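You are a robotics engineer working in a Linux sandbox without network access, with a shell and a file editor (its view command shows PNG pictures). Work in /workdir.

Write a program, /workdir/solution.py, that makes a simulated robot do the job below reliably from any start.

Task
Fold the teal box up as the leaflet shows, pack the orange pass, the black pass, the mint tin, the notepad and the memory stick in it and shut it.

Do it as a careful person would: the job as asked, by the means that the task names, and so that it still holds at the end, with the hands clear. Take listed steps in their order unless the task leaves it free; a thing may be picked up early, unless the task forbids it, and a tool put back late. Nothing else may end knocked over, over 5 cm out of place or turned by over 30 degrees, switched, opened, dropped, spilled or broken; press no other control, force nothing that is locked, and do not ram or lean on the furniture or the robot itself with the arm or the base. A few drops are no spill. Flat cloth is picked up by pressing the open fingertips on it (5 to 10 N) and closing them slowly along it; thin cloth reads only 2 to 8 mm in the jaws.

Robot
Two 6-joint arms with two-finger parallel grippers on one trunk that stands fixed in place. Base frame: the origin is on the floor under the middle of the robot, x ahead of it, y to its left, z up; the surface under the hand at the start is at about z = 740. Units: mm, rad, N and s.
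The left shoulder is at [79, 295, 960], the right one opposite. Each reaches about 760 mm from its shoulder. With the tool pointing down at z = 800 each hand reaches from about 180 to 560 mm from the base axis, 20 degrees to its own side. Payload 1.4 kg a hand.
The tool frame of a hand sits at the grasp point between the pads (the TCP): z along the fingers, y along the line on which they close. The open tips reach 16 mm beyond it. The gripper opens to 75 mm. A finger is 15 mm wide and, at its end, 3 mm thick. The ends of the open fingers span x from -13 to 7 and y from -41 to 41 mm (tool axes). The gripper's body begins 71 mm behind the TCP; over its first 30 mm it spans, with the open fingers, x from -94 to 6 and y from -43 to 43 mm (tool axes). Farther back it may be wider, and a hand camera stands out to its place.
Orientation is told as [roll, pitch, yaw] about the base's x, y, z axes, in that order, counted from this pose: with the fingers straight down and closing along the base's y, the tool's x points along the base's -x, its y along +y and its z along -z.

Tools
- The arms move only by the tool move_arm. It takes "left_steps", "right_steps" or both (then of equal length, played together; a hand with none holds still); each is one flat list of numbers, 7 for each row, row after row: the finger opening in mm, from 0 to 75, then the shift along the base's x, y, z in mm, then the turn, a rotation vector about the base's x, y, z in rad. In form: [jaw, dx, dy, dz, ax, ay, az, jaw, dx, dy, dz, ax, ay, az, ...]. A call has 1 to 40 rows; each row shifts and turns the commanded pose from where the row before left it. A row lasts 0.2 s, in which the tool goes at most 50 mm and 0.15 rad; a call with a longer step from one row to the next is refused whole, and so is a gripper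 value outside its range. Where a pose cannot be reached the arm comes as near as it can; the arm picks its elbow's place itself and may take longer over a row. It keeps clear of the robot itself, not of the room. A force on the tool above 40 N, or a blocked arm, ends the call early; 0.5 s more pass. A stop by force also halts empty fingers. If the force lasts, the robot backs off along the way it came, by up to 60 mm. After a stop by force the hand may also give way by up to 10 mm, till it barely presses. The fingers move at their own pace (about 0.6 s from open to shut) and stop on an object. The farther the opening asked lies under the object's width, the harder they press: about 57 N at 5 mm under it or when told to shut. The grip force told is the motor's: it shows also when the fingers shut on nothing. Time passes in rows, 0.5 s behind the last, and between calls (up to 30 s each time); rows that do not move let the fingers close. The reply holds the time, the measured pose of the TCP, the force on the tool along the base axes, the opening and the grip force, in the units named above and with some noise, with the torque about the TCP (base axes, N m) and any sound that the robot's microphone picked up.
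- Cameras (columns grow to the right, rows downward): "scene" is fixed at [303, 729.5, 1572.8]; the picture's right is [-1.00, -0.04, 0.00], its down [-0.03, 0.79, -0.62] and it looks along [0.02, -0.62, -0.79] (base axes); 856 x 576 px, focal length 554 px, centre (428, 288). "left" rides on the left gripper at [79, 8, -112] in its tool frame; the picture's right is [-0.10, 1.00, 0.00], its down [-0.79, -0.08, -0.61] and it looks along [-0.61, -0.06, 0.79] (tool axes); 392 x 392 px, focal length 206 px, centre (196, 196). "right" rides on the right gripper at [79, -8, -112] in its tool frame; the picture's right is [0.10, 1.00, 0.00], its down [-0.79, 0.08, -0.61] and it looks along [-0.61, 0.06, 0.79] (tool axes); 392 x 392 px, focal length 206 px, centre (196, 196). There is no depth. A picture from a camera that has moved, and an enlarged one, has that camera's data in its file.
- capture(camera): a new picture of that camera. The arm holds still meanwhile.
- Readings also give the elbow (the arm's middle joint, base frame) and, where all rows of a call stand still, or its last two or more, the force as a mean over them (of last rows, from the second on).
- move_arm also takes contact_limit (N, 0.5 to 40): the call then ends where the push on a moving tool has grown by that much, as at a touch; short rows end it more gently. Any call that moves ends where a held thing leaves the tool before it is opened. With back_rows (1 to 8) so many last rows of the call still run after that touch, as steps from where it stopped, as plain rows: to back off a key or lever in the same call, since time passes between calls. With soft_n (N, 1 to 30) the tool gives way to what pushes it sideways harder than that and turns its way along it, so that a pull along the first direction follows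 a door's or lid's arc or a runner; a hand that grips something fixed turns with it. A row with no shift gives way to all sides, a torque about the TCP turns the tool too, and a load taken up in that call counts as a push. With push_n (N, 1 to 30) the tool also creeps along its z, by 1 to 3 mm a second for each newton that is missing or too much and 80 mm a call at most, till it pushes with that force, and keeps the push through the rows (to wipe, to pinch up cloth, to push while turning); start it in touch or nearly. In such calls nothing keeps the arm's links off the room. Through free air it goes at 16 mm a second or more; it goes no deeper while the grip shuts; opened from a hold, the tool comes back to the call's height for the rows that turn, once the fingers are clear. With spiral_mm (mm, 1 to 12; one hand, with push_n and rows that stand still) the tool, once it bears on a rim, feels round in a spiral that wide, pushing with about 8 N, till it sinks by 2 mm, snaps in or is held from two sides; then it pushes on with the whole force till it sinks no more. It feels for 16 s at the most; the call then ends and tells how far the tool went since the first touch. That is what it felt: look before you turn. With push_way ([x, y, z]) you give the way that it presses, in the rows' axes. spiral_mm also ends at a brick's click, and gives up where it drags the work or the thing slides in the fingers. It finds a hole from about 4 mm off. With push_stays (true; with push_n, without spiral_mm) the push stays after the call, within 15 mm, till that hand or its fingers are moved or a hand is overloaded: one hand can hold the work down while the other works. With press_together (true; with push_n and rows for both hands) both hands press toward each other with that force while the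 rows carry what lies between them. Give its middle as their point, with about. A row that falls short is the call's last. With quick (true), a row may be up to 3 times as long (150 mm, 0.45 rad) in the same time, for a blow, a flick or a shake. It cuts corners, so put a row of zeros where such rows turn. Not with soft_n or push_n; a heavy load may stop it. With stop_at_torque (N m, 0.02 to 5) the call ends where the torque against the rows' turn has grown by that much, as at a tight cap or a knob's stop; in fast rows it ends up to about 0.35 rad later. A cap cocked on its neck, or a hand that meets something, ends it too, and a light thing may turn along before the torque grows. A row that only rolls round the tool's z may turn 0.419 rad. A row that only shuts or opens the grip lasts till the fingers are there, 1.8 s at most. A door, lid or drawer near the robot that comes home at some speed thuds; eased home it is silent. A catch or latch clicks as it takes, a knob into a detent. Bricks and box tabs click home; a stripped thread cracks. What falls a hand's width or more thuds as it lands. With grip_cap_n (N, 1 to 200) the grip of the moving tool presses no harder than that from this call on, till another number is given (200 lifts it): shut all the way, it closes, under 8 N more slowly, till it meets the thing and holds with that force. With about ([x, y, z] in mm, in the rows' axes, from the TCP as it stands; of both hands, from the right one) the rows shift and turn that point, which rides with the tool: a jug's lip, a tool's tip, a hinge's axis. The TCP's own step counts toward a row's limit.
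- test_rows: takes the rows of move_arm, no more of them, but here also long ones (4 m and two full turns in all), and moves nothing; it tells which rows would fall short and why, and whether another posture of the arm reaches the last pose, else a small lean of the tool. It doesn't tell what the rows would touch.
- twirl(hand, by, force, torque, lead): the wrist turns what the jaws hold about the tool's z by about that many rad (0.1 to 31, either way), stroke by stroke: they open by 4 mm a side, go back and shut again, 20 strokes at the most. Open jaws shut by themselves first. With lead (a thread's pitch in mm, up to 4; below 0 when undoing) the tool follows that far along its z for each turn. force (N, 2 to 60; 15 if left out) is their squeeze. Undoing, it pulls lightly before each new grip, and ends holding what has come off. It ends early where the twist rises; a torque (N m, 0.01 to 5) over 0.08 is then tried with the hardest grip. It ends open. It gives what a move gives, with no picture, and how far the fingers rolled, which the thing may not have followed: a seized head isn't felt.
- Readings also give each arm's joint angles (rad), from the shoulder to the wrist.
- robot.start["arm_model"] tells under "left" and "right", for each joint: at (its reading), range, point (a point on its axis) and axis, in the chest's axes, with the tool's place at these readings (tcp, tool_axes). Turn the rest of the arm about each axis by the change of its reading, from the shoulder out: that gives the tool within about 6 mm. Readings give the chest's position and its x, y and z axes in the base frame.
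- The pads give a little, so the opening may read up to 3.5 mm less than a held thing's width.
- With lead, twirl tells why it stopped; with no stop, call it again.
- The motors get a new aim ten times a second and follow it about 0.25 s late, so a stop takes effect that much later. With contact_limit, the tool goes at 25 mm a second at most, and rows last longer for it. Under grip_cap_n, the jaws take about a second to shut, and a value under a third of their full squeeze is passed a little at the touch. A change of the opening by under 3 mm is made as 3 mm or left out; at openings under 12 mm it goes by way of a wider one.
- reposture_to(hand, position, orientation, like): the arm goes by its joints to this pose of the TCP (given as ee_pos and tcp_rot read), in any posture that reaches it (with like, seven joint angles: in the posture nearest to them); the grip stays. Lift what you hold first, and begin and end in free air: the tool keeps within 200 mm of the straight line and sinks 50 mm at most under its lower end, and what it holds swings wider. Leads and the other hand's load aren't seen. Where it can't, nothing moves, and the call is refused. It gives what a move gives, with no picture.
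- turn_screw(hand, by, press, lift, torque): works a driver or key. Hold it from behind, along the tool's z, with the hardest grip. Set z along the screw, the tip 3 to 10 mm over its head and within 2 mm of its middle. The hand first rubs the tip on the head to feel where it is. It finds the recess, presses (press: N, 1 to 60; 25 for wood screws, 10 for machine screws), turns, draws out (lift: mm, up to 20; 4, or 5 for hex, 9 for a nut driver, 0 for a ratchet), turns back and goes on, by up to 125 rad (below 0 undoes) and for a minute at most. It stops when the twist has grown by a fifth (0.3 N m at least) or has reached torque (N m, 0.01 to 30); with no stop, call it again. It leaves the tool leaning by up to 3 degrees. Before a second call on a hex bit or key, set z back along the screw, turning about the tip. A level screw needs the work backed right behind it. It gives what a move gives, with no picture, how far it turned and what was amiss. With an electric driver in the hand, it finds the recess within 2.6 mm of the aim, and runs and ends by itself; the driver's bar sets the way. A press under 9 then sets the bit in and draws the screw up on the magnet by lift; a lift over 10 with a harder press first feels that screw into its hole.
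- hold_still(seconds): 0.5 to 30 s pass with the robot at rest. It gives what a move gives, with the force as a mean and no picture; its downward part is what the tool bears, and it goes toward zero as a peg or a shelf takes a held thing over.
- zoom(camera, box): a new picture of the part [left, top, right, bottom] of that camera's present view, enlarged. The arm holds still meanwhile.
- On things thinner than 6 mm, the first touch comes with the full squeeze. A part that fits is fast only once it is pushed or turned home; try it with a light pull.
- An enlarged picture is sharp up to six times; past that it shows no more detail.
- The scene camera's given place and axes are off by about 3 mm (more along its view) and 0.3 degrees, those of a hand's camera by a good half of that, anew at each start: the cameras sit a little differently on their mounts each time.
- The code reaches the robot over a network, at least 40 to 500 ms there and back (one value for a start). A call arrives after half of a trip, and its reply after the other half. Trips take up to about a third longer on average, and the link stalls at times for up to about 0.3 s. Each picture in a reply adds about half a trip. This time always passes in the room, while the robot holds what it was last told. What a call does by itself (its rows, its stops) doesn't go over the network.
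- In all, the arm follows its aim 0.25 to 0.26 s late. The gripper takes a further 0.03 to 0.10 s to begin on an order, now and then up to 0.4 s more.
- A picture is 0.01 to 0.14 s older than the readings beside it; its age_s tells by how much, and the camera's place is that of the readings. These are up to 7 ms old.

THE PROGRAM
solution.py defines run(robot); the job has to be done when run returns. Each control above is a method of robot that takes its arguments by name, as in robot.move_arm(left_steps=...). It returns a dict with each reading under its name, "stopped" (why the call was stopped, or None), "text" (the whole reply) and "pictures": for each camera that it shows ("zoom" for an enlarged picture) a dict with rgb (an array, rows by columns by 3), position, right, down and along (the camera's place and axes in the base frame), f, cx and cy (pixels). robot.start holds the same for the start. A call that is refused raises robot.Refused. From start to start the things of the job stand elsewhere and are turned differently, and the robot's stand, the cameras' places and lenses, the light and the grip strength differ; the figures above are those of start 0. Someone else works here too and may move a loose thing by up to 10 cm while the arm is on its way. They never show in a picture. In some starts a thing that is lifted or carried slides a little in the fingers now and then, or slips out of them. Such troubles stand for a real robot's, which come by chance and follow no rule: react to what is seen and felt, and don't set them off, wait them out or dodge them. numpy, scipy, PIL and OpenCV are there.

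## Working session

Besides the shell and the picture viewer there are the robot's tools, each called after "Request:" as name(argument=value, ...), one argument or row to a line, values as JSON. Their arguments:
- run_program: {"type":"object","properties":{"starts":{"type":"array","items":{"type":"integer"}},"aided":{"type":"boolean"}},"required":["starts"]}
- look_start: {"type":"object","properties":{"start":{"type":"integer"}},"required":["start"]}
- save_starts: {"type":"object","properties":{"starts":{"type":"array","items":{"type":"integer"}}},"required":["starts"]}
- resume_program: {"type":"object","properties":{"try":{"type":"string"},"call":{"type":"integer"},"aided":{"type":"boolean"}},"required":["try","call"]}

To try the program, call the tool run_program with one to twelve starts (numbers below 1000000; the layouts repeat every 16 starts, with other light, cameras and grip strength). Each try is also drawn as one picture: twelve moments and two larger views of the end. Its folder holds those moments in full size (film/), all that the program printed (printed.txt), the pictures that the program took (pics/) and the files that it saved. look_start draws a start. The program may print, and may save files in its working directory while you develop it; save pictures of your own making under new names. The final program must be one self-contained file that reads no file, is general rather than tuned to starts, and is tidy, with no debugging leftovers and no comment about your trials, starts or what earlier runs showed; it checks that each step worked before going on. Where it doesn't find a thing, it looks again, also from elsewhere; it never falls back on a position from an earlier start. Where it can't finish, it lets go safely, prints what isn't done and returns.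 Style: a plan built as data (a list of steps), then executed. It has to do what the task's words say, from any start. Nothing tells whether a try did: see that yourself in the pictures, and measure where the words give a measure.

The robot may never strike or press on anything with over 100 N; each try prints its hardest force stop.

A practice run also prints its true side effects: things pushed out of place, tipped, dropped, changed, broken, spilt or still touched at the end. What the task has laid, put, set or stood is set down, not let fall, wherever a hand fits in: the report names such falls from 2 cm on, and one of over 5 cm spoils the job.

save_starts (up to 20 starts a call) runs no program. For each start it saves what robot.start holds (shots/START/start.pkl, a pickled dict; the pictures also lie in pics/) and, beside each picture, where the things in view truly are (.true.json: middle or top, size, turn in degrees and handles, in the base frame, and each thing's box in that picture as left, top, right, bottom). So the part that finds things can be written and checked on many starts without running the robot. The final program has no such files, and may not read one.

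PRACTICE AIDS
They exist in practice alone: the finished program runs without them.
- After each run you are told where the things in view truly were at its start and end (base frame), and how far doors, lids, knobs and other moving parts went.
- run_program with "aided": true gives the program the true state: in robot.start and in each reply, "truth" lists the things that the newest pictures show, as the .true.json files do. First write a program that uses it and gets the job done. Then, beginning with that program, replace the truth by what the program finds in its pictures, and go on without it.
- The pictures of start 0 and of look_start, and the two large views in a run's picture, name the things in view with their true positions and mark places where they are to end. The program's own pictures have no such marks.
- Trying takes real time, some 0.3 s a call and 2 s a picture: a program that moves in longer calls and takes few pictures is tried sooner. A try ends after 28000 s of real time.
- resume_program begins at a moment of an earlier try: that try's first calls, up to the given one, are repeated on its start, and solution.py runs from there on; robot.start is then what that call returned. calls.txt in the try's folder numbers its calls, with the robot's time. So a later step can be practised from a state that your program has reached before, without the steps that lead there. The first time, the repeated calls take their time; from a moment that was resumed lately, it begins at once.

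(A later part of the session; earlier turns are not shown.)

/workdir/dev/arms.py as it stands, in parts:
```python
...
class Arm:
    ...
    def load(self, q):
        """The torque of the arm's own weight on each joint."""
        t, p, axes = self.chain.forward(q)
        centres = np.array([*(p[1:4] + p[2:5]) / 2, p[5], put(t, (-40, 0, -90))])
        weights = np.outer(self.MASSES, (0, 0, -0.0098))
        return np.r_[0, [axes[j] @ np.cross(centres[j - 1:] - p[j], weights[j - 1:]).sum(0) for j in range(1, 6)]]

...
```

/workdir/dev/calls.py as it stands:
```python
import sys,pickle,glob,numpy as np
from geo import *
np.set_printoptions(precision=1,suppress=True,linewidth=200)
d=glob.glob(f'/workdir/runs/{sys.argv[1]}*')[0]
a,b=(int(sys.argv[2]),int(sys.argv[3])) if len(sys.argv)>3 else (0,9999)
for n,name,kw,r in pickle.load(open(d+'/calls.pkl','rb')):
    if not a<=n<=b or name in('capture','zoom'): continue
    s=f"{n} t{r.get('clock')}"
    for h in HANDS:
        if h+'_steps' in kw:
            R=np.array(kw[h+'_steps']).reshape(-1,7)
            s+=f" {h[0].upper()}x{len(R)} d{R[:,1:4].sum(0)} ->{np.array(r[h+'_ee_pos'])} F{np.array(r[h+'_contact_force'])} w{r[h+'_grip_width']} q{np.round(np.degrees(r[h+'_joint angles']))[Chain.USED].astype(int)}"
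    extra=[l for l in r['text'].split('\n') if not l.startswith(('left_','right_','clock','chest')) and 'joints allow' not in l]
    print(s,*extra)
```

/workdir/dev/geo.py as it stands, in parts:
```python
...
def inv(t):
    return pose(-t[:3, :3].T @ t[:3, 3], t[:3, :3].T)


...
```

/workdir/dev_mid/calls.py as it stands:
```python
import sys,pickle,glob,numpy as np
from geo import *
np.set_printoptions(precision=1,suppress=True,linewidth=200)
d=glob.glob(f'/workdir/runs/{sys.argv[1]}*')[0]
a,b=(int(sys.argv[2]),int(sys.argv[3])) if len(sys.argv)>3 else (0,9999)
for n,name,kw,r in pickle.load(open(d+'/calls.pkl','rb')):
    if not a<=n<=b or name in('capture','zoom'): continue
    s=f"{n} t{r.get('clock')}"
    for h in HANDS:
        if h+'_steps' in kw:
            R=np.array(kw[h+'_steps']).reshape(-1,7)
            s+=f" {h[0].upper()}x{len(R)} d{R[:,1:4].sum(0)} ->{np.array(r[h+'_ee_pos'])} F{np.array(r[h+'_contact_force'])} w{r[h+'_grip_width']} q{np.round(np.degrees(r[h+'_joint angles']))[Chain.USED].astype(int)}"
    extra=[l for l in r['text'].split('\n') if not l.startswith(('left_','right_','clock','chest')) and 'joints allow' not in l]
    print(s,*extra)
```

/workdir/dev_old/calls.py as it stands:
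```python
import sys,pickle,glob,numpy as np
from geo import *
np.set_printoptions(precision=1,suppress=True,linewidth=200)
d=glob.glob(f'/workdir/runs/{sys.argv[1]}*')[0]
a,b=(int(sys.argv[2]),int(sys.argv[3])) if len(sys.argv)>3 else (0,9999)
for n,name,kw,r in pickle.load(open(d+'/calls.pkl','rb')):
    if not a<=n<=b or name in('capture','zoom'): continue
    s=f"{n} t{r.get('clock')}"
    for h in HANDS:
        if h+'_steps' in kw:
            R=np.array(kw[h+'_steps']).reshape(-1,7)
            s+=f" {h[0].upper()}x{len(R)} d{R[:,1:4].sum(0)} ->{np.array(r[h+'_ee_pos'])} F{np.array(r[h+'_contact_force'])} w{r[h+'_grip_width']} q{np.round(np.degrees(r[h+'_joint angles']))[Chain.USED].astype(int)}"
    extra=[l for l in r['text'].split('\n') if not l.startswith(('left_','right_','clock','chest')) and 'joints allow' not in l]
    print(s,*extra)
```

```bash
cd /workdir/runs; head -60 084_start54/log.txt | cut -c1-190; echo; head -24 084_start60/log.txt | cut -c1-190 | grep -v spot
```

```text
[48]   spot ora s 0.87 452,-258,47 e3,0 z748
[48]   spot bla s 0.9 683,-227,-94 e-1,0 z748
[48]   spot min s 0.88 543,593,170 e1,-2 z749
[48]   spot not s 0.75 449,543,-12 e-1,-1 z749
[48]   spot mem s 0.86 707,382,-70 e1,-1 z749
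[48] survey edge 351 lea[742.  61.   6.] ora[ 452. -258.   47.] bla[ 683. -227.  -94.] min[543. 593. 170.] not[449. 543. -12.] mem[707. 382. -70.]
[48] STEP 0 Fetch orange pass t 69 cpu 11
[48] STEP 1 Fetch black pass t 69 cpu 11
[50]   spot bla r 0.89 685,-228,-96 e0,-1 z748
[50]  drag black pass (90, 40, 0)
[54]   spot bla r 0.92 618,-269,-96 e0,1 z748
[56]   spot bla r 0.92 618,-268,-96 e0,1 z748
[56]  carry black pass right 21 lean 38.0 [ 545. -213. -123.]
[58]   spot bla r 0.82 619,-269,-97 e1,1 z748
[60]   grip 20.2 [-1. -3. -2.]
[66]   spot bla r 0.9 549,-213,-121 e-1,1 z748
[68]   spot bla r 0.93 549,-213,-123 e-1,2 z748
[68] STEP 2 Fetch mint tin t 116 cpu 13
[70]   spot min l 0.87 543,595,-13 e1,-1 z749
[70]  carry mint tin left 47 lean 36.0 [395. 653.   2.]
[73]   spot min l 0.89 543,596,170 e1,1 z749
[75]   grip 46.6 [2. 0. 3.]
[81]   spot min l 0.92 398,650,-179 e3,0 z749
[83]   spot min l 0.9 397,651,-178 e2,2 z749
[83] STEP 3 Fetch notepad t 146 cpu 15
[83] STEP 4 Fetch memory stick t 146 cpu 15
[85]   spot mem l 0.84 706,381,-68 e1,-2 z749
[85]  drag memory stick (90, 40, 0)
[89]   spot mem l 0.91 639,421,-67 e1,0 z749
[90]   spot mem l 0.9 638,421,-67 e1,-1 z749
[90]  carry memory stick left 30 lean 38.0 [395. 478. -51.]
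[92]   spot mem l 0.9 639,422,-65 e2,1 z749
[94]   grip 31.3 [1. 4. 5.]
[100]   spot mem l 0.81 390,481,-50 e-3,4 z749
[102]   spot mem l 0.9 394,478,-51 e1,1 z749
[102] STEP 5 Fold right side t 189 cpu 17
[102]  settle [-1.0, -1.0] [415.  60.  20.]
[104]   spot mem l 0.91 395,477,-50 e2,0 z749
[104]  carry memory stick left 30 lean 12.0 [470. 618.  50.]
[106]   spot mem l 0.88 393,479,-49 e-1,2 z749
[108]   grip 29.4 [2. 3. 4.]
[114]   spot mem l 0.9 470,618,-130 e2,0 z749
[114]  slide 0.96 l(60, 275, 0, 0, 0) r(-55, -45, 0, 18, 0)
[124]  see lrs 296/305 429,61,19 e0,0,0 l0,0,0 r0,0,0
[124]  settle [0.46, 0.68] l(-90, -20, 40) 
[128]  see ls 263/280 429,61,19 e0,0,0 l0,0,0
[133]   stand 2.9 66 65.3 9.8 [-1.  3.  1.] [3.9, 1.4, 22.9]
[134]   lift 66 65.3 55.6 G 0.1
[138]  see ls 262/281 426,61,19 e0,0,0 l0,0,0 Rs0~2(0)
[138]  settle [0.46] l(-90, -20, 40) 
[144]   stand 3.2 66 64.0 8.7 [-1.  3.  1.] [2.2, 1.1, 21.7]
[145]   lift 66 64.0 56.7 G 0.1
[149]  see ls 263/281 422,60,18 e0,0,0 l0,0,1 Rs2~2(2)
[149]  settle [0.48] l(-90, -20, 20) 
[154]   stand 1.0 66 64.5 9.0 [-1.  3.  1.] [3.9, 0.5, 23.7]
[155]   lift 66 64.5 55.2 G 0.1
[159]  see ls 262/282 420,59,18 e0,0,0 l0,0,0 Rs2~2(2)
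[159]  settle [0.48] l(-90, -20, 20) 
[164]   stand 2.8 66 64.9 10.8 [-1.  4.  1.] [3.0, 0.1, 23.1]
[165]   lift 66 64.9 57.8 G 3.8

[48] survey edge 243 lea[631. -62. -12.] ora[ 273. -418.   87.] bla[ 407. -480.    2.] min[ 297.  267. -150.] not[302. 447.  -8.] mem[444. 346. -42.]
[48] STEP 0 Fetch orange pass t 76 cpu 11
[48] STEP 1 Fetch black pass t 76 cpu 11
[48] STEP 2 Fetch mint tin t 76 cpu 11
[48] STEP 3 Fetch notepad t 76 cpu 11
[48] STEP 4 Fetch memory stick t 76 cpu 11
[48] STEP 5 Fold right side t 76 cpu 11
[48]  settle [-1.0, 0.57] [ 355. -120.  -20.]
[48]  slide 1.0 l(-60, 200, 0, 0, 0) r(-55, -45, 0, 0, 0)
[60]  see lrs 303/326 373,-115,-15 e1,0,0 l0,0,0 r-1,-1,1
[60]  settle [0.7, 0.77] r(90, 12, 0) 
[64]  see rs 260/263 373,-115,-15 e0,1,0 r0,-1,1
[69]   stand 5.1 66 64.6 12.2 [ 1.  2. -6.] [1.6, 0.8, 24.0]
[70]   lift 66 64.6 59.8 G 7.1
[74]  see rs 239/251 365,-112,-16 e0,0,0 r2,0,-1 Rs24~3(13)!
[74]  settle [0.82] r(90, 0, -40) 
[82]   stand 19.0 62 59.0 0.0 [-56. -23. -12.] [1.4, 0.8, 2.3]
[85]   lift 62 59.0 49.9 13.3 4.6 G 0.0
[89]  see rs 231/238 364,-114,-16 e0,0,0 r0,0,-1 Rs27~2(9)!
```

```bash
cd /workdir/runs; sed -n 61,100p 084_start54/log.txt | cut -c1-170; echo; sed -n 25,60p 084_start60/log.txt | cut -c1-170 | grep -v "spot\|settle"; cd ../dev; cat ways.py | sed -n 1,125p
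```

```text
[169]  see ls 246/268 415,57,18 e1,0,0 l-2,0,-1 Rs12~2(13)
[169]  settle [0.49] l(-90, -12, 40) 
[177]   stand 23.6 65 63.4 0.5 [-48.  26. -12.] [-0.3, -0.5, 2.0]
[180]   lift 65 63.4 52.3 18.5 8.6 G 0.1
[184]  see ls 262/281 412,63,21 e1,0,0 l-3,1,-2 Rs7~2(8)
[184]  settle [0.66] l(-90, -12, 40) 
[192]   stand 20.8 66 62.6 0.4 [-45.  25. -11.] [-3.0, 0.0, 3.9]
[193]   stand 20.8 66 59.4 0.0 [-46.  25. -12.] [1.5, -1.1, 2.7]
[194]   stand 20.8 66 56.5 0.1 [-47.  24. -11.] [3.6, -1.7, 2.7]
[195]   lift 66 56.5 47.2 G 0.1
[199]  see ls 251/273 388,75,20 e1,0,0 l-1,0,0 Rs6~2(7)
[199]  settle [0.88] l(-90, 0, 40) 
[207]   stand 22.2 66 62.8 0.4 [-57.  32. -13.] [-1.9, -0.1, 3.7]
[208]   stand 22.2 66 59.6 0.1 [-58.  32. -13.] [5.9, -1.8, 2.7]
[209]   stand 22.2 66 56.7 0.2 [-59.  32. -12.] [3.9, -1.7, 3.1]
[210]   lift 66 56.7 47.7 G 0.0
[214]  see ls 0/263 388,75,20 e-2,-8,0 l0,0,0 Rs16~25
[215] STOP None ["left  row 6 (row 6: the arm can't take that pose from this posture; short by 10.0 mm and 0.035 rad)"]
[215] TROUBLE an arm was stopped (out of reach)
[217] STOP None ['left  row 1 (row 1: joint 4 at its end (1 is at the shoulder); short by 9.0 mm and 0.0 rad)']
[223]  see ls 8/268 311,94,5 e-2,-8,0 l0,0,0 Rs16~25
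[223] route -1.0
[225]  see lsl 8/338 328,171,5 e-2,-8,0 l0,0,0 l0,0,0 Rs16~25
[228]  see lslr 5/492 386,74,20 e-2,-8,0 l0,0,0 l0,0,0 r0,0,0 Rs16~25
[231]  see lslrl 5/579 386,74,20 e-2,-8,0 l0,0,0 l0,0,0 r0,0,0 l0,0,0 Rs16~25
[234]  see lslrlr 5/695 386,74,20 e-2,-8,0 l0,0,0 l0,0,0 r0,0,0 l0,0,0 r0,0,0 Rs16~25
[234]  settle [0.7] l(-90, -12, 0) 
[238]  see ls 0/199 386,74,20 e-2,-8,0 l0,0,0
[240]  see lsl 6/134 69,89,18 e-2,-7,0 l0,0,0 l0,-1,0
[242]  see lslr 7/386 446,10,42 e-2,-8,0 l0,0,0 l0,0,0 r0,0,0
[244]  see lslrl 2/467 335,143,-2 e-2,-8,0 l0,0,0 l0,0,0 r0,0,0 l0,0,0
[247]  see lslrlr 3/663 385,63,27 e-2,-8,0 l0,0,0 l0,0,0 r0,0,0 l0,0,0 r0,0,0
[247]  settle [0.7] l(-90, -12, 0) 
[251]  see ls 3/193 320,-18,69 e-2,-8,0 l0,0,0
[254]  see lsr 3/425 376,60,23 e-2,-8,0 l0,0,0 r0,0,0
[256]  see lsrr 3/537 376,59,23 e-2,-8,0 l0,0,0 r0,0,0 r0,0,0
[259]  see lsrrl 3/632 376,59,23 e-2,-8,0 l0,0,0 r0,0,0 r0,0,0 l0,0,0
[262]  see lsrrlr 5/757 388,65,27 e-2,-8,0 l0,0,0 r0,0,0 r0,0,0 l0,0,0 r0,0,0
[266]  see ls 3/182 307,0,70 e-2,-8,0 l0,0,0
[269]  see lsr 4/396 365,48,18 e-2,-8,0 l0,0,0 r0,0,0

[97]   stand 16.1 61 57.9 0.0 [-51. -20. -12.] [1.6, 1.1, 2.1]
[100]   lift 61 57.9 49.0 16.3 9.9 G 0.0
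[104]  see rs 226/239 371,-120,-14 e0,0,0 r0,0,-1 Rs27~2(8)!
[112]   stand 15.7 61 57.6 0.1 [-46. -11. -11.] [3.7, 0.7, 2.6]
[115]   lift 61 57.6 48.6 17.8 11.0 G 0.1
[119]  see rs 238/253 361,-119,-15 e0,0,0 r1,1,0 Rs24~3(8)!
[127]   stand 17.0 62 58.9 0.0 [-49. -20. -11.] [3.0, 1.1, 2.4]
[130]   lift 62 58.9 49.9 13.4 5.0 G 0.1
[134]  see rs 229/234 364,-123,-13 e1,0,0 r-1,0,-1 Rs26~2(8)!
[142]   stand 18.8 61 57.9 0.1 [-51. -19. -12.] [3.3, 0.2, 3.1]
[145]   lift 61 57.9 48.8 15.5 7.8 G 0.1
[149]  see rs 231/235 361,-122,-13 e0,0,0 r-1,0,-1 Rs26~2(7)!
[157]   stand 18.6 61 58.7 0.3 [-48. -19. -13.] [-1.2, -0.4, 3.2]
[160]   lift 61 58.7 49.6 13.3 4.6 G 0.1
[164]  see rs 227/233 365,-127,-11 e0,0,0 r-1,0,-1 Rs26~2(7)!
[172]   stand 19.1 61 58.6 0.0 [-50. -20. -12.] [3.7, 2.0, 3.3]
[175]   lift 61 58.6 49.4 12.6 3.0 G 0.1
[179]  see rs 232/244 364,-124,-13 e0,0,0 r0,0,-1 Rs26~2(7)!
[187]   stand 18.8 61 58.1 0.1 [-50. -21. -11.] [-1.4, 0.0, 3.3]
[190]   lift 61 58.1 49.0 16.0 9.9 G 0.0
[194]  see rs 227/234 363,-128,-12 e0,0,0 r0,0,-1 Rs26~2(7)!
[202]   stand 20.0 61 57.9 0.2 [-52. -20. -12.] [0.5, 0.7, 2.2]
[205]   lift 61 57.9 49.0 18.2 8.6 G 0.1
[209]  see rs 229/237 361,-127,-13 e0,0,0 r-1,0,-1 Rs25~3(7)!
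[217]   stand 20.0 62 58.6 0.0 [-52. -23. -13.] [-0.1, -0.5, 1.9]
[220]   lift 62 58.6 49.4 13.1 4.3 G 0.1
[224]  see rs 230/235 357,-130,-13 e0,0,0 r-1,0,-1 Rs24~3(7)!


# ---------------------------------------------------------------- ways to work on the box

PALM = vec(-98, 0, -62)
NUDGE = 3.0


def leaning(crease, yaw, out, along):
    """The tool turned by yaw in a level crease's axes, its fingers swung outward and along the crease (degrees)."""
    return crease[:3, :3] @ rot((0, -np.radians(out), 0)) @ rot((np.radians(along), 0, 0)) @ tool(yaw)


def standing(point, r):
    """The pose in which the closed fingers stand on a point."""
    return at(point + UP * (16 * r[2, 2] - (FINGER_EDGES @ r[2]).min()), r)


def tiptoe(point, r):
    """The pose in which the lowest edge of the closed fingers stands on a point."""
    heights = FINGER_EDGES @ r[2]
    return at(point, r, np.average(FINGER_EDGES, 0, np.exp(2 * (heights.min() - heights))))


def touching(box, name, r, tip, way):
    """The pose in which the closed fingers, slid back along way from the place tip, just touch a panel."""
    edges = FINGER_EDGES @ r.T
    origin = tip - r[:, 2] * 16
    origin[2] = tip[2] - edges[:, 2].min()
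    panel = inv(box.poses[name])
    d = panel[:3, :3] @ way
    t = (BOUNDS[NAMES.index(name)][:, None] - put(panel, origin + edges)) / np.where(np.abs(d) < 1e-6, 1e-6, d)
    enter, leave = t.min(0).max(1), t.max(0).min(1)
    return pose(origin + way * (leave[enter < leave].max() if (enter < leave).any() else 0), r)


def presses(panel, spots, boxes, force, drag=0.0):
    """Ways to press the closed fingers on spots of a flat panel while the box goes through some states."""
    strokes = []
    for yaw, lean in grid(range(0, 360, 45), [(0, 0)] + grid((18, 34), range(0, 360, 45))):
        upright = standing(CARD * UP, tool(yaw, *lean))
        for spot in spots:
            poses = [box.frame @ pose((*spot, 0)) @ upright for box in boxes]
            ways = [FREE] + [unit(b[:3, 3] - a[:3, 3]) for a, b in zip(poses, poses[1:])]
            points = [Point(p, drag * way - force * UP, 8, box) for p, way, box in zip(poses, ways, boxes)]
            strokes.append(Stroke(0, [panel], lean[0] / 400, (*spot, yaw, *lean), come=[points[0].hover()], press=points))
    return Ways(strokes)


def floor_holds(before, after, force=14, spots=grid((-72, -25, 25, 72), (-55, 0, 55))):
    return presses("floor", spots, [before, after], force)


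def wall_holds(box, name):
    """Ways to hold a side between the jaws."""
    strokes = []
    for how in grid((-90, 90), (-32, -16, 0, 16, 32), (-70, -50, 50, 70)):
        yaw, tilt, along = how
        grip = Point(at(put(box.poses[name], (26, along, 0)), leaning(box.creases[name], yaw, box.angles[name] - 90, tilt)), -6 * UP, 10, box)
        strokes.append(Stroke(26, [name], abs(tilt) / 400, how, come=[grip.hover(80)], press=[grip]))
    return Ways(strokes)


class Straddle:
    """Open fingers over a short panel: one stands on its parent, back from the crease, the other moves the panel."""

    def __init__(self, box, name, yaw, lean, along):
        self.box, self.name, self.yaw, self.lean, self.along = box, name, yaw, lean, along
        self.names = FRONT[1:] if name == "wall top" else (name,)
        self.length = sum(LENGTH[name] for name in self.names)
        self.angle = max(sum(box.angles[name] for name in self.names), 0)
        self.span = self.length * np.cos(np.radians(self.angle))

    def point(self, back, swing, width, angle=None, press=21.0, thrust=0.0, squeeze=0.0, rock=0.0):
        crease = self.box.creases[self.name]
        r = leaning(crease, self.yaw, swing, self.lean + rock)
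        heel = vec(-np.clip(20 * r[2, 0] * np.cos(np.radians(swing)), -6, 6), -np.sign(r[:, 1] @ crease[:3, 0]) * (width / 2 + 3), 16)
        state = self.box if angle is None else self.box.folded(dict.fromkeys(self.names, angle / len(self.names)))
        return Point(at(put(crease, (-back - 3, self.along, CARD / 2)), r, heel), -press * UP - thrust * crease[:3, 0], 8,
                     state, -crease[:3, 0], width - squeeze, heel)

    def land(self, back, width):
        return self.point(back, -1, width).landing()

    def meet(self, back, width):
        """Sets the outer fingertip on the table and draws it up against the panel's edge."""
        near, far = (self.point(back + more, -6, width, press=3, thrust=thrust) for more, thrust in ((-9, 0), (NUDGE, 2)))
        raised = pose(UP * ((width + 6) * np.sin(np.radians(6)) - CARD))
        near, far = (point.placed(raised)._replace(contact=point.contact * (1, -1, 1), pace=4) for point in (near, far))
        return near.landing() + [far]

    def pry(self, back, width, press=24):
        """Lifts the panel by the grip of one pad on its edge."""
        return [self.point(back, swing, width, self.angle + swing + 6, min(press, 32 - swing / 2), thrust=3, squeeze=9) for swing in (0, 3, 7, 12, 17, 22, 27)]

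    def rocking(self, back, width):
        """Lets the gripped edge walk up the pad."""
        return [self.point(back, -1, width, thrust=2, squeeze=10, rock=rock) for rock in (4, 8, 8, 0, -8, -8, 0, 8, 8, 0, -8, -8, 0, 0)]

    def over(self, back, angle):
        """The point at which the moving finger has pushed the panel past upright to an angle."""
        a = np.radians(angle)
        arc = np.degrees(np.arctan2(0.65 * back * np.sin(a) - CARD * np.cos(a), back + 0.65 * back * np.cos(a)))
        swing = min(angle - 90, 30, arc if angle > 130 else 90)
        width = (CARD / 2 * (1 + np.cos(a)) + back * np.sin(a)) / np.sin(a - np.radians(swing))
        return self.point(back, swing, width, angle, squeeze=2)

    def release(self, back, swing, width, jaw):
        opening = [self.point(back, swing, w, press=16) for w in np.linspace(width, jaw, int(max(jaw - width, 0)) // 9 + 2)[1:]]
        return opening + opening[-1:] + opening[-1].lifting()


def pushing(box, name, peak, r, spot, count=8):
    """The points at which the closed fingers push a panel round, at a spot of it."""
    points = []
    for angle in np.r_[np.linspace(box.angles[name], peak - 8, count), peak]:
        state = box.folded({name: angle})
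        way = state.poses[name][:3, 2]
        force = moment(box, name, angle) / spot[0] + ("side" in name) * np.interp(angle, (135, 150), (0, 11))
        points.append(Point(touching(state, name, r, put(state.poses[name], (*spot, 0)), -way), force * way, 6, state, way))
    return points


def lid_point(box, r, along, back, lid, down):
    """The point at which the closed fingers hold the lid in a state, their tips some way under its end."""
```

```bash
cd /workdir/dev; python calls.py 084_start60 61 90 | cut -c1-200; sed -n 95,216p arms.py
```

```text
61 t107.8 Lx15 d[-112.9  386.1  145.9] ->[257.2 473.1 989.3] F[2.9 0.9 0.1] w0.0 q[-34   6  97  78  92 -33]
62 t111.5 Rx15 d[211.3  -7.7 -13.6] ->[ 500.3 -155.3  833.8] F[-10.1  -3.1  -0.6] w65.9 q[ 19  54  58  67  79 -54]
65 t115.0 Rx10 d[ -7.9  -0.2 -88.7] ->[ 501.7 -154.4  762.5] F[-3.1 -0.6  5.3] w65.9 q[ 17  66  53  65  76 -56]
66 t116.6 Rx4 d[-23.7   9.5   5.5] ->[ 499.3 -153.3  759.6] F[6.9 0.6 2.3] w66.2 q[ 18  63  59  60  76 -55]
67 t117.5 Rx1 d[-7.7  1.7  0.2] ->[ 495.4 -152.1  758.2] F[ 7.8 -0.1  2.3] w66.2 q[ 18  61  63  57  77 -55]
68 t118.3 Rx1 d[-5.   1.1  0.1] ->[ 487.4 -149.6  758.5] F[ 5.8 -0.7  2.2] w66.2 q[ 19  60  65  56  77 -54]
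69 t120.6 Rx8 d[ -8.1 -17.1 -65.5] ->[ 487.9 -151.3  755.5] F[ 1.6  0.8 24. ] w64.6 q[ 20  59  66  55  79 -54]
70 t122.8 Rx7 d[-46.3  -5.9  16.9] ->[ 478.2 -148.7  761.2] F[ 1.5  0.2 19.7] w59.8 q[ 28  40 107   9  99 -52]
71 t125.6 Rx8 d[85.6 16.4 78.6] ->[ 561.7 -130.9  834.5] F[-3.7 -1.5 -0.9] w75.0 q[ 26  39  98   3 102 -55]
72 t128.1 Rx6 d[12.3 -3.8 52.1] ->[ 574.4 -138.6  892.2] F[-5.5 -1.5 -1.2] w65.9 q[ 19  58  38  67  84 -52]
75 t130.3 Rx2 d[-23.  -41.8   0.6] ->[ 552.5 -176.   893.7] F[-12.   -4.1  -1.9] w65.9 q[ 19  58  37  76  93 -55]
76 t133.0 Rx10 d[ -6.7   3.9 -84.4] ->[ 548.4 -176.3  810.4] F[-11.6  -3.6  -0.2] w62.1 q[ 18  65  44  67  89 -55]
77 t134.7 Rx4 d[-21.9   9.1   5.9] ->[ 524.5 -167.8  810.2] F[-8.9 -2.5 -0.8] w62.1 q[ 19  61  51  66  88 -53]
78 t135.5 Rx1 d[-7.7  1.8  0.3] ->[ 516.8 -164.3  811.5] F[ 7.4  1.5 -0.2] w62.1 q[ 20  58  55  64  88 -53]
79 t136.4 Rx1 d[-7.6  1.8  0.3] ->[ 509.7 -161.3  811. ] F[10.7  3.2 -1.8] w62.1 q[ 21  57  59  62  88 -52]
80 t137.3 Rx1 d[-7.6  1.8  0.3] ->[ 501.5 -159.3  811.6] F[10.   3.8 -0.9] w62.1 q[ 21  55  62  61  88 -52]
81 t138.2 Rx1 d[-7.6  1.8  0.3] ->[ 495.3 -157.7  812.1] F[ 4.7  2.1 -0.4] w62.1 q[ 22  53  65  59  88 -51]
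82 t140.6 Rx7 d[ 38.5 -19.3 -62.6] ->[ 538.9 -172.9  760.9] F[1.4 0.8 2.3] w59.0 q[ 19  63  59  52  90 -54]
83 t144.2 Rx14 d[5.  1.7 5.6] ->[ 544.7 -174.1  762.2] F[4.2 1.7 1.1] w49.9 q[ 19  63  58  52  91 -55]
84 t146.9 Rx9 d[-28.9   8.9   4.1] ->[ 512.5 -168.   762.5] F[6.9 1.2 0.6] w13.3 q[ 21  58  69  49  90 -53]
85 t149.1 Rx7 d[-45.2  -9.5  -2.5] ->[ 463.6 -176.2  756.8] F[ 3.6  2.  -0.6] w4.6 q[ 27  42 107  15 105 -51]
86 t152.6 Rx14 d[101.7  -0.4  83.4] ->[ 563.1 -174.1  838.4] F[ 1.8  0.7 -1. ] w74.9 q[ 24  41  93  12 110 -58]
87 t155.0 Rx6 d[-10.7   0.8  52.8] ->[ 554.4 -174.1  898.4] F[-10.8  -3.4  -2.5] w65.9 q[ 19  58  37  75  92 -55]
90 t157.0 Rx1 d[ 0.1 -3.7 -0.5] ->[ 552.7 -177.   890.8] F[-2.4 -1.4 -1.4] w65.9 q[ 19  58  39  74  93 -54]
                push = before + (point.push - before) * (k + 1) / len(steps)
                order, self.aim = self.order(moved(goal, self.trim), push, self.aim)
                states += [(step, goal, push, jaw) for step in between(states[-1][0], order, 48, 0.148)]
        return states[1:]


def between(a, b, mm, rad, least=1):
    """Evenly spaced poses after a, up to b."""
    d = gap(a, b)
    n = int(max(1, np.ceil(least), np.ceil(np.linalg.norm(d[:3]) / mm), np.ceil(np.linalg.norm(d[3:]) / rad)))
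    return [moved(a, d * (k + 1) / n) for k in range(n)]


class Point(NamedTuple):
    """A pose of a hand, its push there, its pace toward it (mm a row), the box then, the way that matters, the jaws,
    and the point of the tool that pushes."""
    pose: np.ndarray
    push: np.ndarray = FREE
    pace: float = 15.0
    box: object = None
    way: np.ndarray = FREE
    jaw: float = None
    contact: np.ndarray = TIP

    def placed(self, move):
        return self._replace(pose=move @ self.pose, push=move[:3, :3] @ self.push, way=move[:3, :3] @ self.way)

    def clear(self, shift, pace=15.0):
        return self._replace(pose=pose(shift) @ self.pose, push=FREE, pace=pace)

    def hover(self, height=72.0):
        return self.clear(UP * max(TABLE + height - put(self.pose, TIP)[2], 10), 25.0)

    def landing(self):
        return [self.clear(9 * UP), self.clear(FREE, 3), self]

    def lifting(self):
        return [self.clear(FREE, 8), self.clear(9 * UP)]


class Body:
    """Moves both arms through true poses and takes pictures."""

    def __init__(self, robot):
        self.robot = robot
        self.arm = {hand: Arm(hand, robot.start) for hand in HANDS}
        self.reply = robot.start
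        self.heard = ""
        self.scene = np.eye(4)

    def move(self, paths, **options):
        """Takes each hand through its list of points. Returns why it was stopped, or None."""
        plans = {hand: self.arm[hand].plan(path) for hand, path in paths.items()}
        while any(plans.values()):
            count = min(max(map(len, plans.values())), 40)
            chunks = {hand: ([self.arm[hand].state()] + plan)[:count + 1] for hand, plan in plans.items()}
            chunks = {hand: (chunk + chunk[-1:] * count)[:count + 1] for hand, chunk in chunks.items()}
            before = {hand: [arm.state()] * (count + 1) for hand, arm in self.arm.items()}
            self.take(self.robot.move_arm(**options, **{
                hand + "_steps": [round(float(x), 5) for a, b in zip(chunk, chunk[1:]) for x in (b[3], *gap(a[0], b[0]))]
                for hand, chunk in chunks.items()}))
            stopped, text = self.reply["stopped"], self.reply["text"]
            row = re.search(r"row (\d+)", stopped or "")
            row = int(row[1]) if row else count
            for hand, chunk in (before | chunks).items():
                short = re.search(hand + r" hand out of reach.*?row (\d+)", text)
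                arm = self.arm[hand]
                arm.told, arm.goal, arm.push, arm.jaw = chunk[min(int(short[1]) - 1 if short else row, row, count)]
            if stopped and "left the tool" in stopped:
                say("LEFT", row, count)
                for hand, arm in self.arm.items():
                    wanted = arm.state()
                    self.anchor(hand)
                    plans[hand] = [(step, *wanted[1:]) for step in between(arm.told, wanted[0], 10, 0.1)] + plans.get(hand, [])[row:]
            elif stopped or "out of reach" in text:
                say("STOP", stopped, [l[:5]+l[l.find("can:")+4:] for l in text.split("\n") if "out of reach" in l])
                for arm in self.arm.values() if stopped else ():
                    arm.told, arm.goal, arm.trim, arm.push, arm.aim = arm.read, arm.now(), np.zeros(6), FREE, None
                return stopped or "out of reach"
            else:
                plans = {hand: plan[count:] for hand, plan in plans.items()}
        return None

    def take(self, reply):
        self.reply = reply
        self.heard += " ".join(line for line in reply["text"].split("\n") if "sound" in line or "heard" in line)
        for arm in self.arm.values():
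            arm.note(reply)

    def wait(self, seconds):
        self.take(self.robot.hold_still(seconds=seconds))

    def anchor(self, hand):
        """Makes sure of the commanded pose, by giving it outright."""
        arm = self.arm[hand]
        told = arm.read
        self.take(self.robot.reposture_to(hand=hand, position=told[:3, 3].tolist(), like=self.reply[hand + "_joint angles"],
                                          orientation=Rotation.from_matrix(told[:3, :3] @ DOWN).as_euler("xyz").tolist()))
        arm.told, arm.goal, arm.push, arm.aim = told, arm.now(), FREE, None

    def look(self, camera, box=None):
        """A picture with its camera's true pose."""
        reply = self.robot.capture(camera=camera) if box is None else self.robot.zoom(camera=camera, box=box)
        view = View(reply["pictures"][camera if box is None else "zoom"])
        if camera == "scene":
            view.pose = self.scene @ view.pose
        else:
            arm = self.arm[camera]
            view.stance, view.mount = arm.stance(), inv(arm.read) @ view.pose
            view.pose = arm.camera(view.stance, view.mount, arm.errors)
        return view


def tool(yaw, lean=0.0, toward=0.0):
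    """The tool turned by yaw from straight down, its fingers then swung by lean toward a compass direction (degrees)."""
    yaw, lean, toward = np.radians([yaw, lean, toward])
    return rot(lean * vec(np.sin(toward), -np.cos(toward), 0)) @ rot((0, 0, yaw)) @ DOWN


def at(point, r, tip=(0, 0, 16)):
    """The tool's pose that puts a point of the tool at a point of the room."""
    return pose(np.asarray(point, float) - r @ np.asarray(tip, float), r)
```

```bash
cd /workdir/dev; cat > tx.py <<'E'
import pickle,sys,glob
log=pickle.load(open(glob.glob('/workdir/runs/'+sys.argv[1]+'*/calls.pkl')[0],'rb'))
for n,name,kw,r in log:
    if str(n) in sys.argv[2:]:
        print(n,name,{k:v for k,v in kw.items() if 'steps' not in k},r['stopped'])
        print('  '+'\n  '.join(l for l in r['text'].split('\n') if not l.startswith(('left_','right_','chest','clock'))))
E
python tx.py 084_start60 69 70 71 72; python tx.py 084_start54 165 166 167;  python calls.py 084_start54 164 168 | cut -c1-200;  python calls.py 084_start54 206 217 | cut -c1-200
```

```text
69 move_arm {'grip_cap_n': 12} None
  right joints allow a turn about the tool's z of: [3.142, -1.047]
70 move_arm {} None
  right joints allow a turn about the tool's z of: [3.142, -1.047]
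71 move_arm {} None
  right joints allow a turn about the tool's z of: [3.142, -1.047]
72 move_arm {} None
  right joints allow a turn about the tool's z of: [0.349, -1.047]
165 move_arm {} None
  left joints allow a turn about the tool's z of: [1.222, -2.967]
166 move_arm {} None
  left joints allow a turn about the tool's z of: [1.047, -2.967]
167 move_arm {} None
  left joints allow a turn about the tool's z of: [1.222, -0.349]
164 t304.6 Lx8 d[-37.5  32.  -74.8] ->[526.1  99.8 753.7] F[ 3.   0.1 23.1] w64.9 q[ 22  60  66  42  75 -51]
165 t306.8 Lx7 d[-35.9  -0.3  23.9] ->[510.7  94.6 772.3] F[ 3.7 -0.7 16.4] w57.8 q[ 30  42 105  -2  95 -50]
166 t309.6 Lx8 d[101.2 -29.2 102. ] ->[610.9  65.8 867.4] F[-3.9  1.8 -1.8] w75.0 q[ 28  43  92 -12  98 -53]
167 t311.5 Lx6 d[16.5  6.6 37.1] ->[628.3  71.9 911.1] F[-9.9  3.7 -3.4] w66.6 q[ 22  59  39  47  79 -45]
206 t370.1 Lx1 d[-7.5 -2.6  0.2] ->[526.3  94.  822.8] F[ 9.6 -4.3 -0.3] w65.7 q[ 27  54  61  50  90 -43]
207 t372.6 Lx8 d[ 29.8  32.4 -73.6] ->[561.  120.  766.9] F[-1.9 -0.1  3.7] w62.8 q[ 23  66  51  50  91 -47]
208 t373.9 Lx3 d[-3.  -5.4  3.6] ->[559.4 117.  767.1] F[ 5.9 -1.8  2.7] w59.6 q[ 24  66  52  49  90 -47]
209 t375.2 Lx3 d[-2.3 -0.7  0.3] ->[559.  117.2 766.6] F[ 3.9 -1.7  3.1] w56.7 q[ 24  65  53  49  90 -47]
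210 t377.3 Lx7 d[-37.    2.1  28.6] ->[514.7 120.7 782.7] F[ 2.9 -2.4 -0.5] w47.7 q[ 32  45  95  12 109 -47]
211 t380.0 Lx10 d[81.3 -7.3 87.2] ->[594.4 111.9 866.4] F[ 0.8 -1.6 -2.2] w74.8 q[ 30  45  85   7 115 -53] heard: thud
212 t381.9 Lx6 d[-8.2 -0.8 39.4] ->[586.3 113.2 908.7] F[-9.9  4.  -3.4] w67.6 q[ 24  60  33  65  94 -48]
215 t385.6 Lx8 d[-129.6  -88.5   70.6] ->[497.7  49.3 959.9] F[ 6.2 -4.5  2.2] w74.8 q[ 36  58  23  82 106 -13] left hand out of reach, approached as far as the arm can: row 6 (row 6: the arm can't ta
216 t387.1 Lx4 d[ 6.1 -0.2 -3.2] ->[503.6  47.8 961. ] F[-0.8  1.1 -0.7] w74.8 q[ 36  59  21  82 106 -13]
217 t388.0 Lx1 d[-1.1  0.7 16.2] ->[506.6  46.7 968.3] F[-2.3  0.5  0.4] w74.8 q[ 36  61  16  84 106 -13] left hand out of reach, approached as far as the arm can: row 1 (row 1: joint 4 at its end (1 
```

```bash
cd /workdir/dev; cat > /tmp/ds.py <<'E'
import pickle,sys,glob,numpy as np
from scipy.spatial.transform import Rotation as R
rows=[]
for f in sorted(glob.glob('/workdir/runs/08[024]_*/calls.pkl')):
    log=pickle.load(open(f,'rb'))
    told={}
    hist={h:[] for h in ('left','right')}
    for n,name,kw,r in log:
        if 'left_ee_pos' not in r: continue
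        for h in ('left','right'):
            p=np.array(r[h+'_ee_pos']); q=R.from_euler('xyz',r[h+'_tcp_rot'])
            if h not in told or r.get('stopped') or 'out of reach' in r['text'] or name=='reposture_to' and kw['hand']==h:
                told[h]=[p,q]; hist[h].append(None); continue
            if name=='move_arm' and h+'_steps' in kw:
                for row in np.reshape(kw[h+'_steps'],(-1,7)):
                    told[h]=[told[h][0]+row[1:4],R.from_rotvec(row[4:])*told[h][1]]
                hist[h].append((n,told[h][0]-p,(told[h][1]*q.inv()).magnitude(),np.linalg.norm(r[h+'_contact_force'])))
    for h in hist:
        H=hist[h]; base=0
        for i,e in enumerate(H[:-3]):
            if e is None or None in H[i:i+4]: continue
            d=np.linalg.norm(e[1])
            after=min(np.linalg.norm(x[1]) for x in H[i+1:i+40] if x)
            if d>70 and e[3]>10: rows.append((round(d),round(e[2],2),round(e[3]),round(after),f.split('/')[3],e[0]))
            if after>40 and d>70 and e[3]>10 and np.linalg.norm(H[i+1][1])>40 and H[i+1][3]<8: break
rows.sort(reverse=True)
print(len(rows)); print(*rows[:22],sep='\n'); print('by angle'); print(*sorted(rows,key=lambda r:-r[1])[:14],sep='\n')
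E
python /tmp/ds.py
```

```text
730
(158, 0.45, 24, 0, '080_start26', 408)
(154, 0.44, 24, 1, '084_start58', 423)
(152, 0.44, 21, 2, '080_start19', 374)
(147, 0.45, 23, 2, '084_start51', 436)
(147, 0.44, 23, 1, '080_start23', 85)
(146, 0.44, 22, 1, '082_start45', 419)
(145, 0.44, 23, 2, '082_start35', 397)
(144, 0.43, 26, 2, '084_start55', 395)
(143, 0.43, 22, 2, '080_start22', 137)
(143, 0.41, 16, 2, '080_start23', 825)
(141, 0.42, 24, 1, '082_start42', 456)
(141, 0.41, 24, 3, '080_start22', 126)
(141, 0.37, 12, 5, '080_start26', 827)
(139, 0.42, 23, 2, '084_start52', 520)
(139, 0.41, 17, 1, '080_start23', 792)
(138, 0.42, 23, 2, '082_start40', 404)
(138, 0.41, 23, 2, '080_start22', 513)
(137, 0.4, 16, 2, '080_start23', 823)
(137, 0.37, 13, 5, '080_start26', 824)
(134, 0.41, 22, 1, '080_start19', 88)
(134, 0.4, 16, 1, '080_start23', 790)
(134, 0.36, 16, 5, '080_start26', 826)
by angle
(158, 0.45, 24, 0, '080_start26', 408)
(147, 0.45, 23, 2, '084_start51', 436)
(154, 0.44, 24, 1, '084_start58', 423)
(152, 0.44, 21, 2, '080_start19', 374)
(147, 0.44, 23, 1, '080_start23', 85)
(146, 0.44, 22, 1, '082_start45', 419)
(145, 0.44, 23, 2, '082_start35', 397)
(144, 0.43, 26, 2, '084_start55', 395)
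(143, 0.43, 22, 2, '080_start22', 137)
(141, 0.42, 24, 1, '082_start42', 456)
(139, 0.42, 23, 2, '084_start52', 520)
(138, 0.42, 23, 2, '082_start40', 404)
(143, 0.41, 16, 2, '080_start23', 825)
(141, 0.41, 24, 3, '080_start22', 126)
```

```bash
cd /workdir/dev; cat > /tmp/ds.py <<'E'
import pickle,sys,glob,numpy as np
for f in sorted(glob.glob('/workdir/runs/0[78][0-9]_*/calls.pkl')):
    log=pickle.load(open(f,'rb'))
    if not log or log[0][0]>5: continue
    for h in ('left','right'):
        told=None; H=[]
        for n,name,kw,r in log:
            if 'left_ee_pos' not in r: continue
            p=np.array(r[h+'_ee_pos'])
            if told is None or r.get('stopped') or name=='reposture_to' and kw['hand']==h or h+' hand out of reach' in r['text']:
                told=p; H=[]; continue
            if name=='move_arm' and h+'_steps' in kw:
                rows=np.reshape(kw[h+'_steps'],(-1,7))
                told=told+rows[:,1:4].sum(0)
                H.append((n,round(np.linalg.norm(told-p)),round(np.linalg.norm(r[h+'_contact_force'])),r[h+'_grip_width'],r[h+'_grip_force'],rows[0,0].round(),rows[-1,0].round(),r['clock']))
                if H[-1][1]>45 and abs(r[h+'_contact_force'][2])<2.5 and abs((told-p)[2])>30:
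                    print(f.split('/')[3],h,*[tuple(map(float,x)) for x in H[-3:]]); told=p
E
python /tmp/ds.py | cut -c1-250
```

```text
082_start43 right (363.0, 67.0, 5.0, 74.8, 0.1, 75.0, 75.0, 687.2) (364.0, 65.0, 2.0, 74.8, 0.0, 75.0, 75.0, 688.8)
082_start43 right (396.0, 66.0, 5.0, 75.0, 0.1, 75.0, 75.0, 732.5) (397.0, 65.0, 2.0, 75.0, 0.1, 75.0, 75.0, 734.1)
084_start54 left (164.0, 106.0, 23.0, 64.9, 10.8, 66.0, 63.0, 304.6) (165.0, 117.0, 17.0, 57.8, 3.8, 56.0, 56.0, 306.8) (166.0, 112.0, 5.0, 75.0, 0.0, 66.0, 75.0, 309.6)
084_start60 right (69.0, 81.0, 24.0, 64.6, 12.2, 66.0, 63.0, 120.6) (70.0, 96.0, 20.0, 59.8, 7.1, 56.0, 56.0, 122.8) (71.0, 92.0, 4.0, 75.0, 0.0, 67.0, 75.0, 125.6)
084_start62 right (148.0, 70.0, 5.0, 0.0, 39.6, 0.0, 0.0, 277.7) (149.0, 80.0, 3.0, 0.0, 39.7, 0.0, 0.0, 279.4)
```

```bash
cd /workdir/runs; sed -n 6,62p 084_start62/log.txt | cut -c1-230; cd ../dev; sed -n 40,94p arms.py
```

```text
[57] survey edge 291 lea[659. 124.  -3.] ora[ 345. -232.   14.] bla[ 703. -247.   38.] not[538. 580. 172.] mem[ 336.  484. -166.] min[532. 454. 174.]
[57] STEP 0 Fetch orange pass t 100 cpu 11
[57] STEP 1 Fetch black pass t 100 cpu 11
[59]   spot bla r 0.67 696,-247,80 e-7,-2 z748
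[62]   spot bla s 0.88 703,-247,38 e-1,-1 z748
[64]   spot bla r 0.74 697,-253,122 e-6,-7 z748
[66]   spot bla r 0.78 702,-248,28 e-2,-2 z748
[66]  carry black pass right 21 lean 49.0 [ 495. -307.   22.]
[68]   spot bla r 0.72 693,-253,138 e-10,-7 z748
[70]   grip 20.3 [-2. -3. -3.]
[73] LEFT 7 7
[76] TROUBLE the black pass slipped out
[84]  see rs 298/304 451,46,-10 e0,0,0 r0,0,0
[86]   spot bla r 0.59 756,-274,153 e93,-22 z785
[89]   spot bla s 0.6 212,201,-121 e-34,683 z969
[90]   spot bla l 0.57 130,440,-103 e-116,922 z969
[91]   spot bla r 0.63 343,-484,-18 e94,-3 z969
[96]   spot bla r 0.63 492,65,62 e79,50 z864
[98]   spot bla l 0.7 573,711,-84 e162,695 z864
[103]   spot bla s 0.63 212,196,176 e-35,674 z967
[104]   spot bla l 0.55 132,438,-102 e-113,918 z967
[105]   spot bla r 0.71 338,-480,-21 e88,-1 z967
[107]   spot bla r 0.52 343,-513,67 e5,-26 z795
[109]   spot bla s 0.63 212,195,176 e-36,676 z969
[110]   spot bla l 0.56 132,439,-101 e-114,921 z970
[111]   spot bla r 0.73 341,-484,-18 e91,-3 z970
[111] STEP 2 Fetch mint tin t 200 cpu 19
[111] STEP 3 Fetch notepad t 200 cpu 19
[113]   spot not l 0.9 542,581,-13 e2,-1 z749
[113]  carry notepad left 38 lean 36.0 [395. 640.   2.]
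[115]   spot not l 0.9 543,578,-15 e3,-3 z749
[117]   grip 37.7 [2. 1. 4.]
[123]   spot not l 0.92 396,639,-177 e1,0 z749
[125]   spot not l 0.92 395,639,-177 e1,0 z749
[125] STEP 4 Fetch memory stick t 229 cpu 20
[125] STEP 5 Fold right side t 229 cpu 20
[125]  settle [-1.0, -1.0] [335.  60.  10.]
[125]  slide 0.91 l(60, 200, 0, 18, 0) r(0, -45, 0, 18, 0)
[128] STOP stopped in row 8 (right hand): the force on the tool passed its limit at 40 N (the readings are from after the stop); the commanded pose is now the measured one []
[128] TROUBLE an arm was stopped (stopped in row 8 (right hand): the force on the tool passed its limit at 40 N (the readings are from after the stop); the commanded pose is now the measured one)
[137]  see lrs 321/323 452,46,-10 e-1,0,0 l1,0,0 r0,0,1 Rs-0~1(0)
[137]  settle [-1.0, -1.0] [335.  60.  10.]
[137]  slide 0.91 l(60, 200, 0, 18, 0) r(0, -45, 0, 18, 0)
[145] STOP None ["right row 1 (row 1: the arm would meet the robot's body; short by 6.0 mm and 0.0 rad)"]
[145] TROUBLE an arm was stopped (out of reach)
[154]  see lrs 298/310 384,61,0 e0,0,0 l1,1,0 r0,-1,1 Rs-0~1
[154]  settle [0.18, 0.6] l(-90, -20, 40) [335.  60.  10.]
[154]  slide 1.0 l(60, 200, 0, 0, 0) r(0, -45, 135, 0, 0)
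[165]  see lrs 272/300 343,60,6 e0,0,0 l1,1,0 r0,-1,0
[165]  settle [0.96, 0.74] l(-90, 0, 40) 
[169]  see ls 260/298 343,60,6 e-1,0,0 l1,1,1
[174]   stand 3.8 66 65.5 10.9 [-0. -1. -6.] [3.3, -2.4, 23.4]
[175]   lift 66 65.5 56.9 G 0.0
[179]  see ls 238/290 339,60,6 e0,0,0 l0,0,0 Rs16~4(4)!
[179]  settle [0.96] l(-90, 0, 40) 
[185]   stand 3.2 65 65.0 12.1 [-1.  2. -5.] [3.3, -1.5, 22.0]
[187]   lift 65 65.0 64.5 54.9 G 0.1
        centres = np.array([*(p[1:4] + p[2:5]) / 2, p[5], put(t, (-40, 0, -90))])
        weights = np.outer(self.MASSES, (0, 0, -0.0098))
        return np.r_[0, [axes[j] @ np.cross(centres[j - 1:] - p[j], weights[j - 1:]).sum(0) for j in range(1, 6)]]

    def effort(self, q, push):
        """The torque that each joint needs for a push of the fingertips."""
        t, p, axes = self.chain.forward(q)
        return dot(np.cross(axes, (t[..., :3, :3] @ self.contact + t[..., :3, 3])[..., None, :] - p), push[..., None, :]) / 1000

    def bent(self, q, load, way, errors):
        """The tool's true pose at these joint readings."""
        q = q + errors[:6] + (self.SAG + np.r_[0, errors[18:21], 0, 0]) * load
        q = q + self.PLAY_LOADED * np.tanh(load / 0.05) + self.PLAY_MOVED * way
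        foot = self.chain.points[0]
        return pose(foot + errors[6:9], rot(errors[9:12])) @ pose(-foot) @ self.chain.forward(q)[0]

    def stance(self):
        """All that is needed to tell the present true pose under any errors."""
        return self.q, self.load(self.q) - self.effort(self.q, self.push), self.way, inv(self.chain.forward(self.q)[0]) @ self.read

    def now(self):
        q, load, way, rest = self.stance()
        return self.bent(q, load, way, self.errors) @ rest

    def camera(self, stance, mount, errors):
        q, load, way, rest = stance
        return self.bent(q, load, way, errors) @ rest @ pose(errors[12:15], rot(errors[15:18])) @ mount

    def order(self, goal, push, aim):
        """The pose to command for a true pose and a push. An aim is the joint angles meant and the way they last went."""
        q, way = aim
        told = self.chain.forward(q)[0]
        for _ in range(3):
            told = moved(told, gap(self.bent(q, self.load(q) - self.effort(q, push), way, self.errors), goal))
            q, miss = self.chain.solve(told, q)
            if miss > 10:
                break
        way = np.clip(way + (q - aim[0]) / 0.002, -1, 1)
        if miss < 1:
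            told = self.chain.forward(q + self.effort(q, push) / self.STIFFNESS + self.FRICTION * way)[0]
        return told, (q, way)

    def state(self):
        return self.told, self.goal, self.push, self.jaw

    def plan(self, points):
        """The states after each row of a move through these points."""
        states = [self.state()]
        self.aim = self.aim or (self.q, self.way)
        for point in points:
            _, last, before, jaw = states[-1]
            self.contact = point.contact if point.push.any() else self.contact
            jaw = jaw if point.jaw is None else float(np.clip(point.jaw, 0, 75))
            steps = between(last, point.pose, point.pace, 0.14, np.linalg.norm(point.push - before) / min(point.pace / 2, 4))
            for k, goal in enumerate(steps):
```

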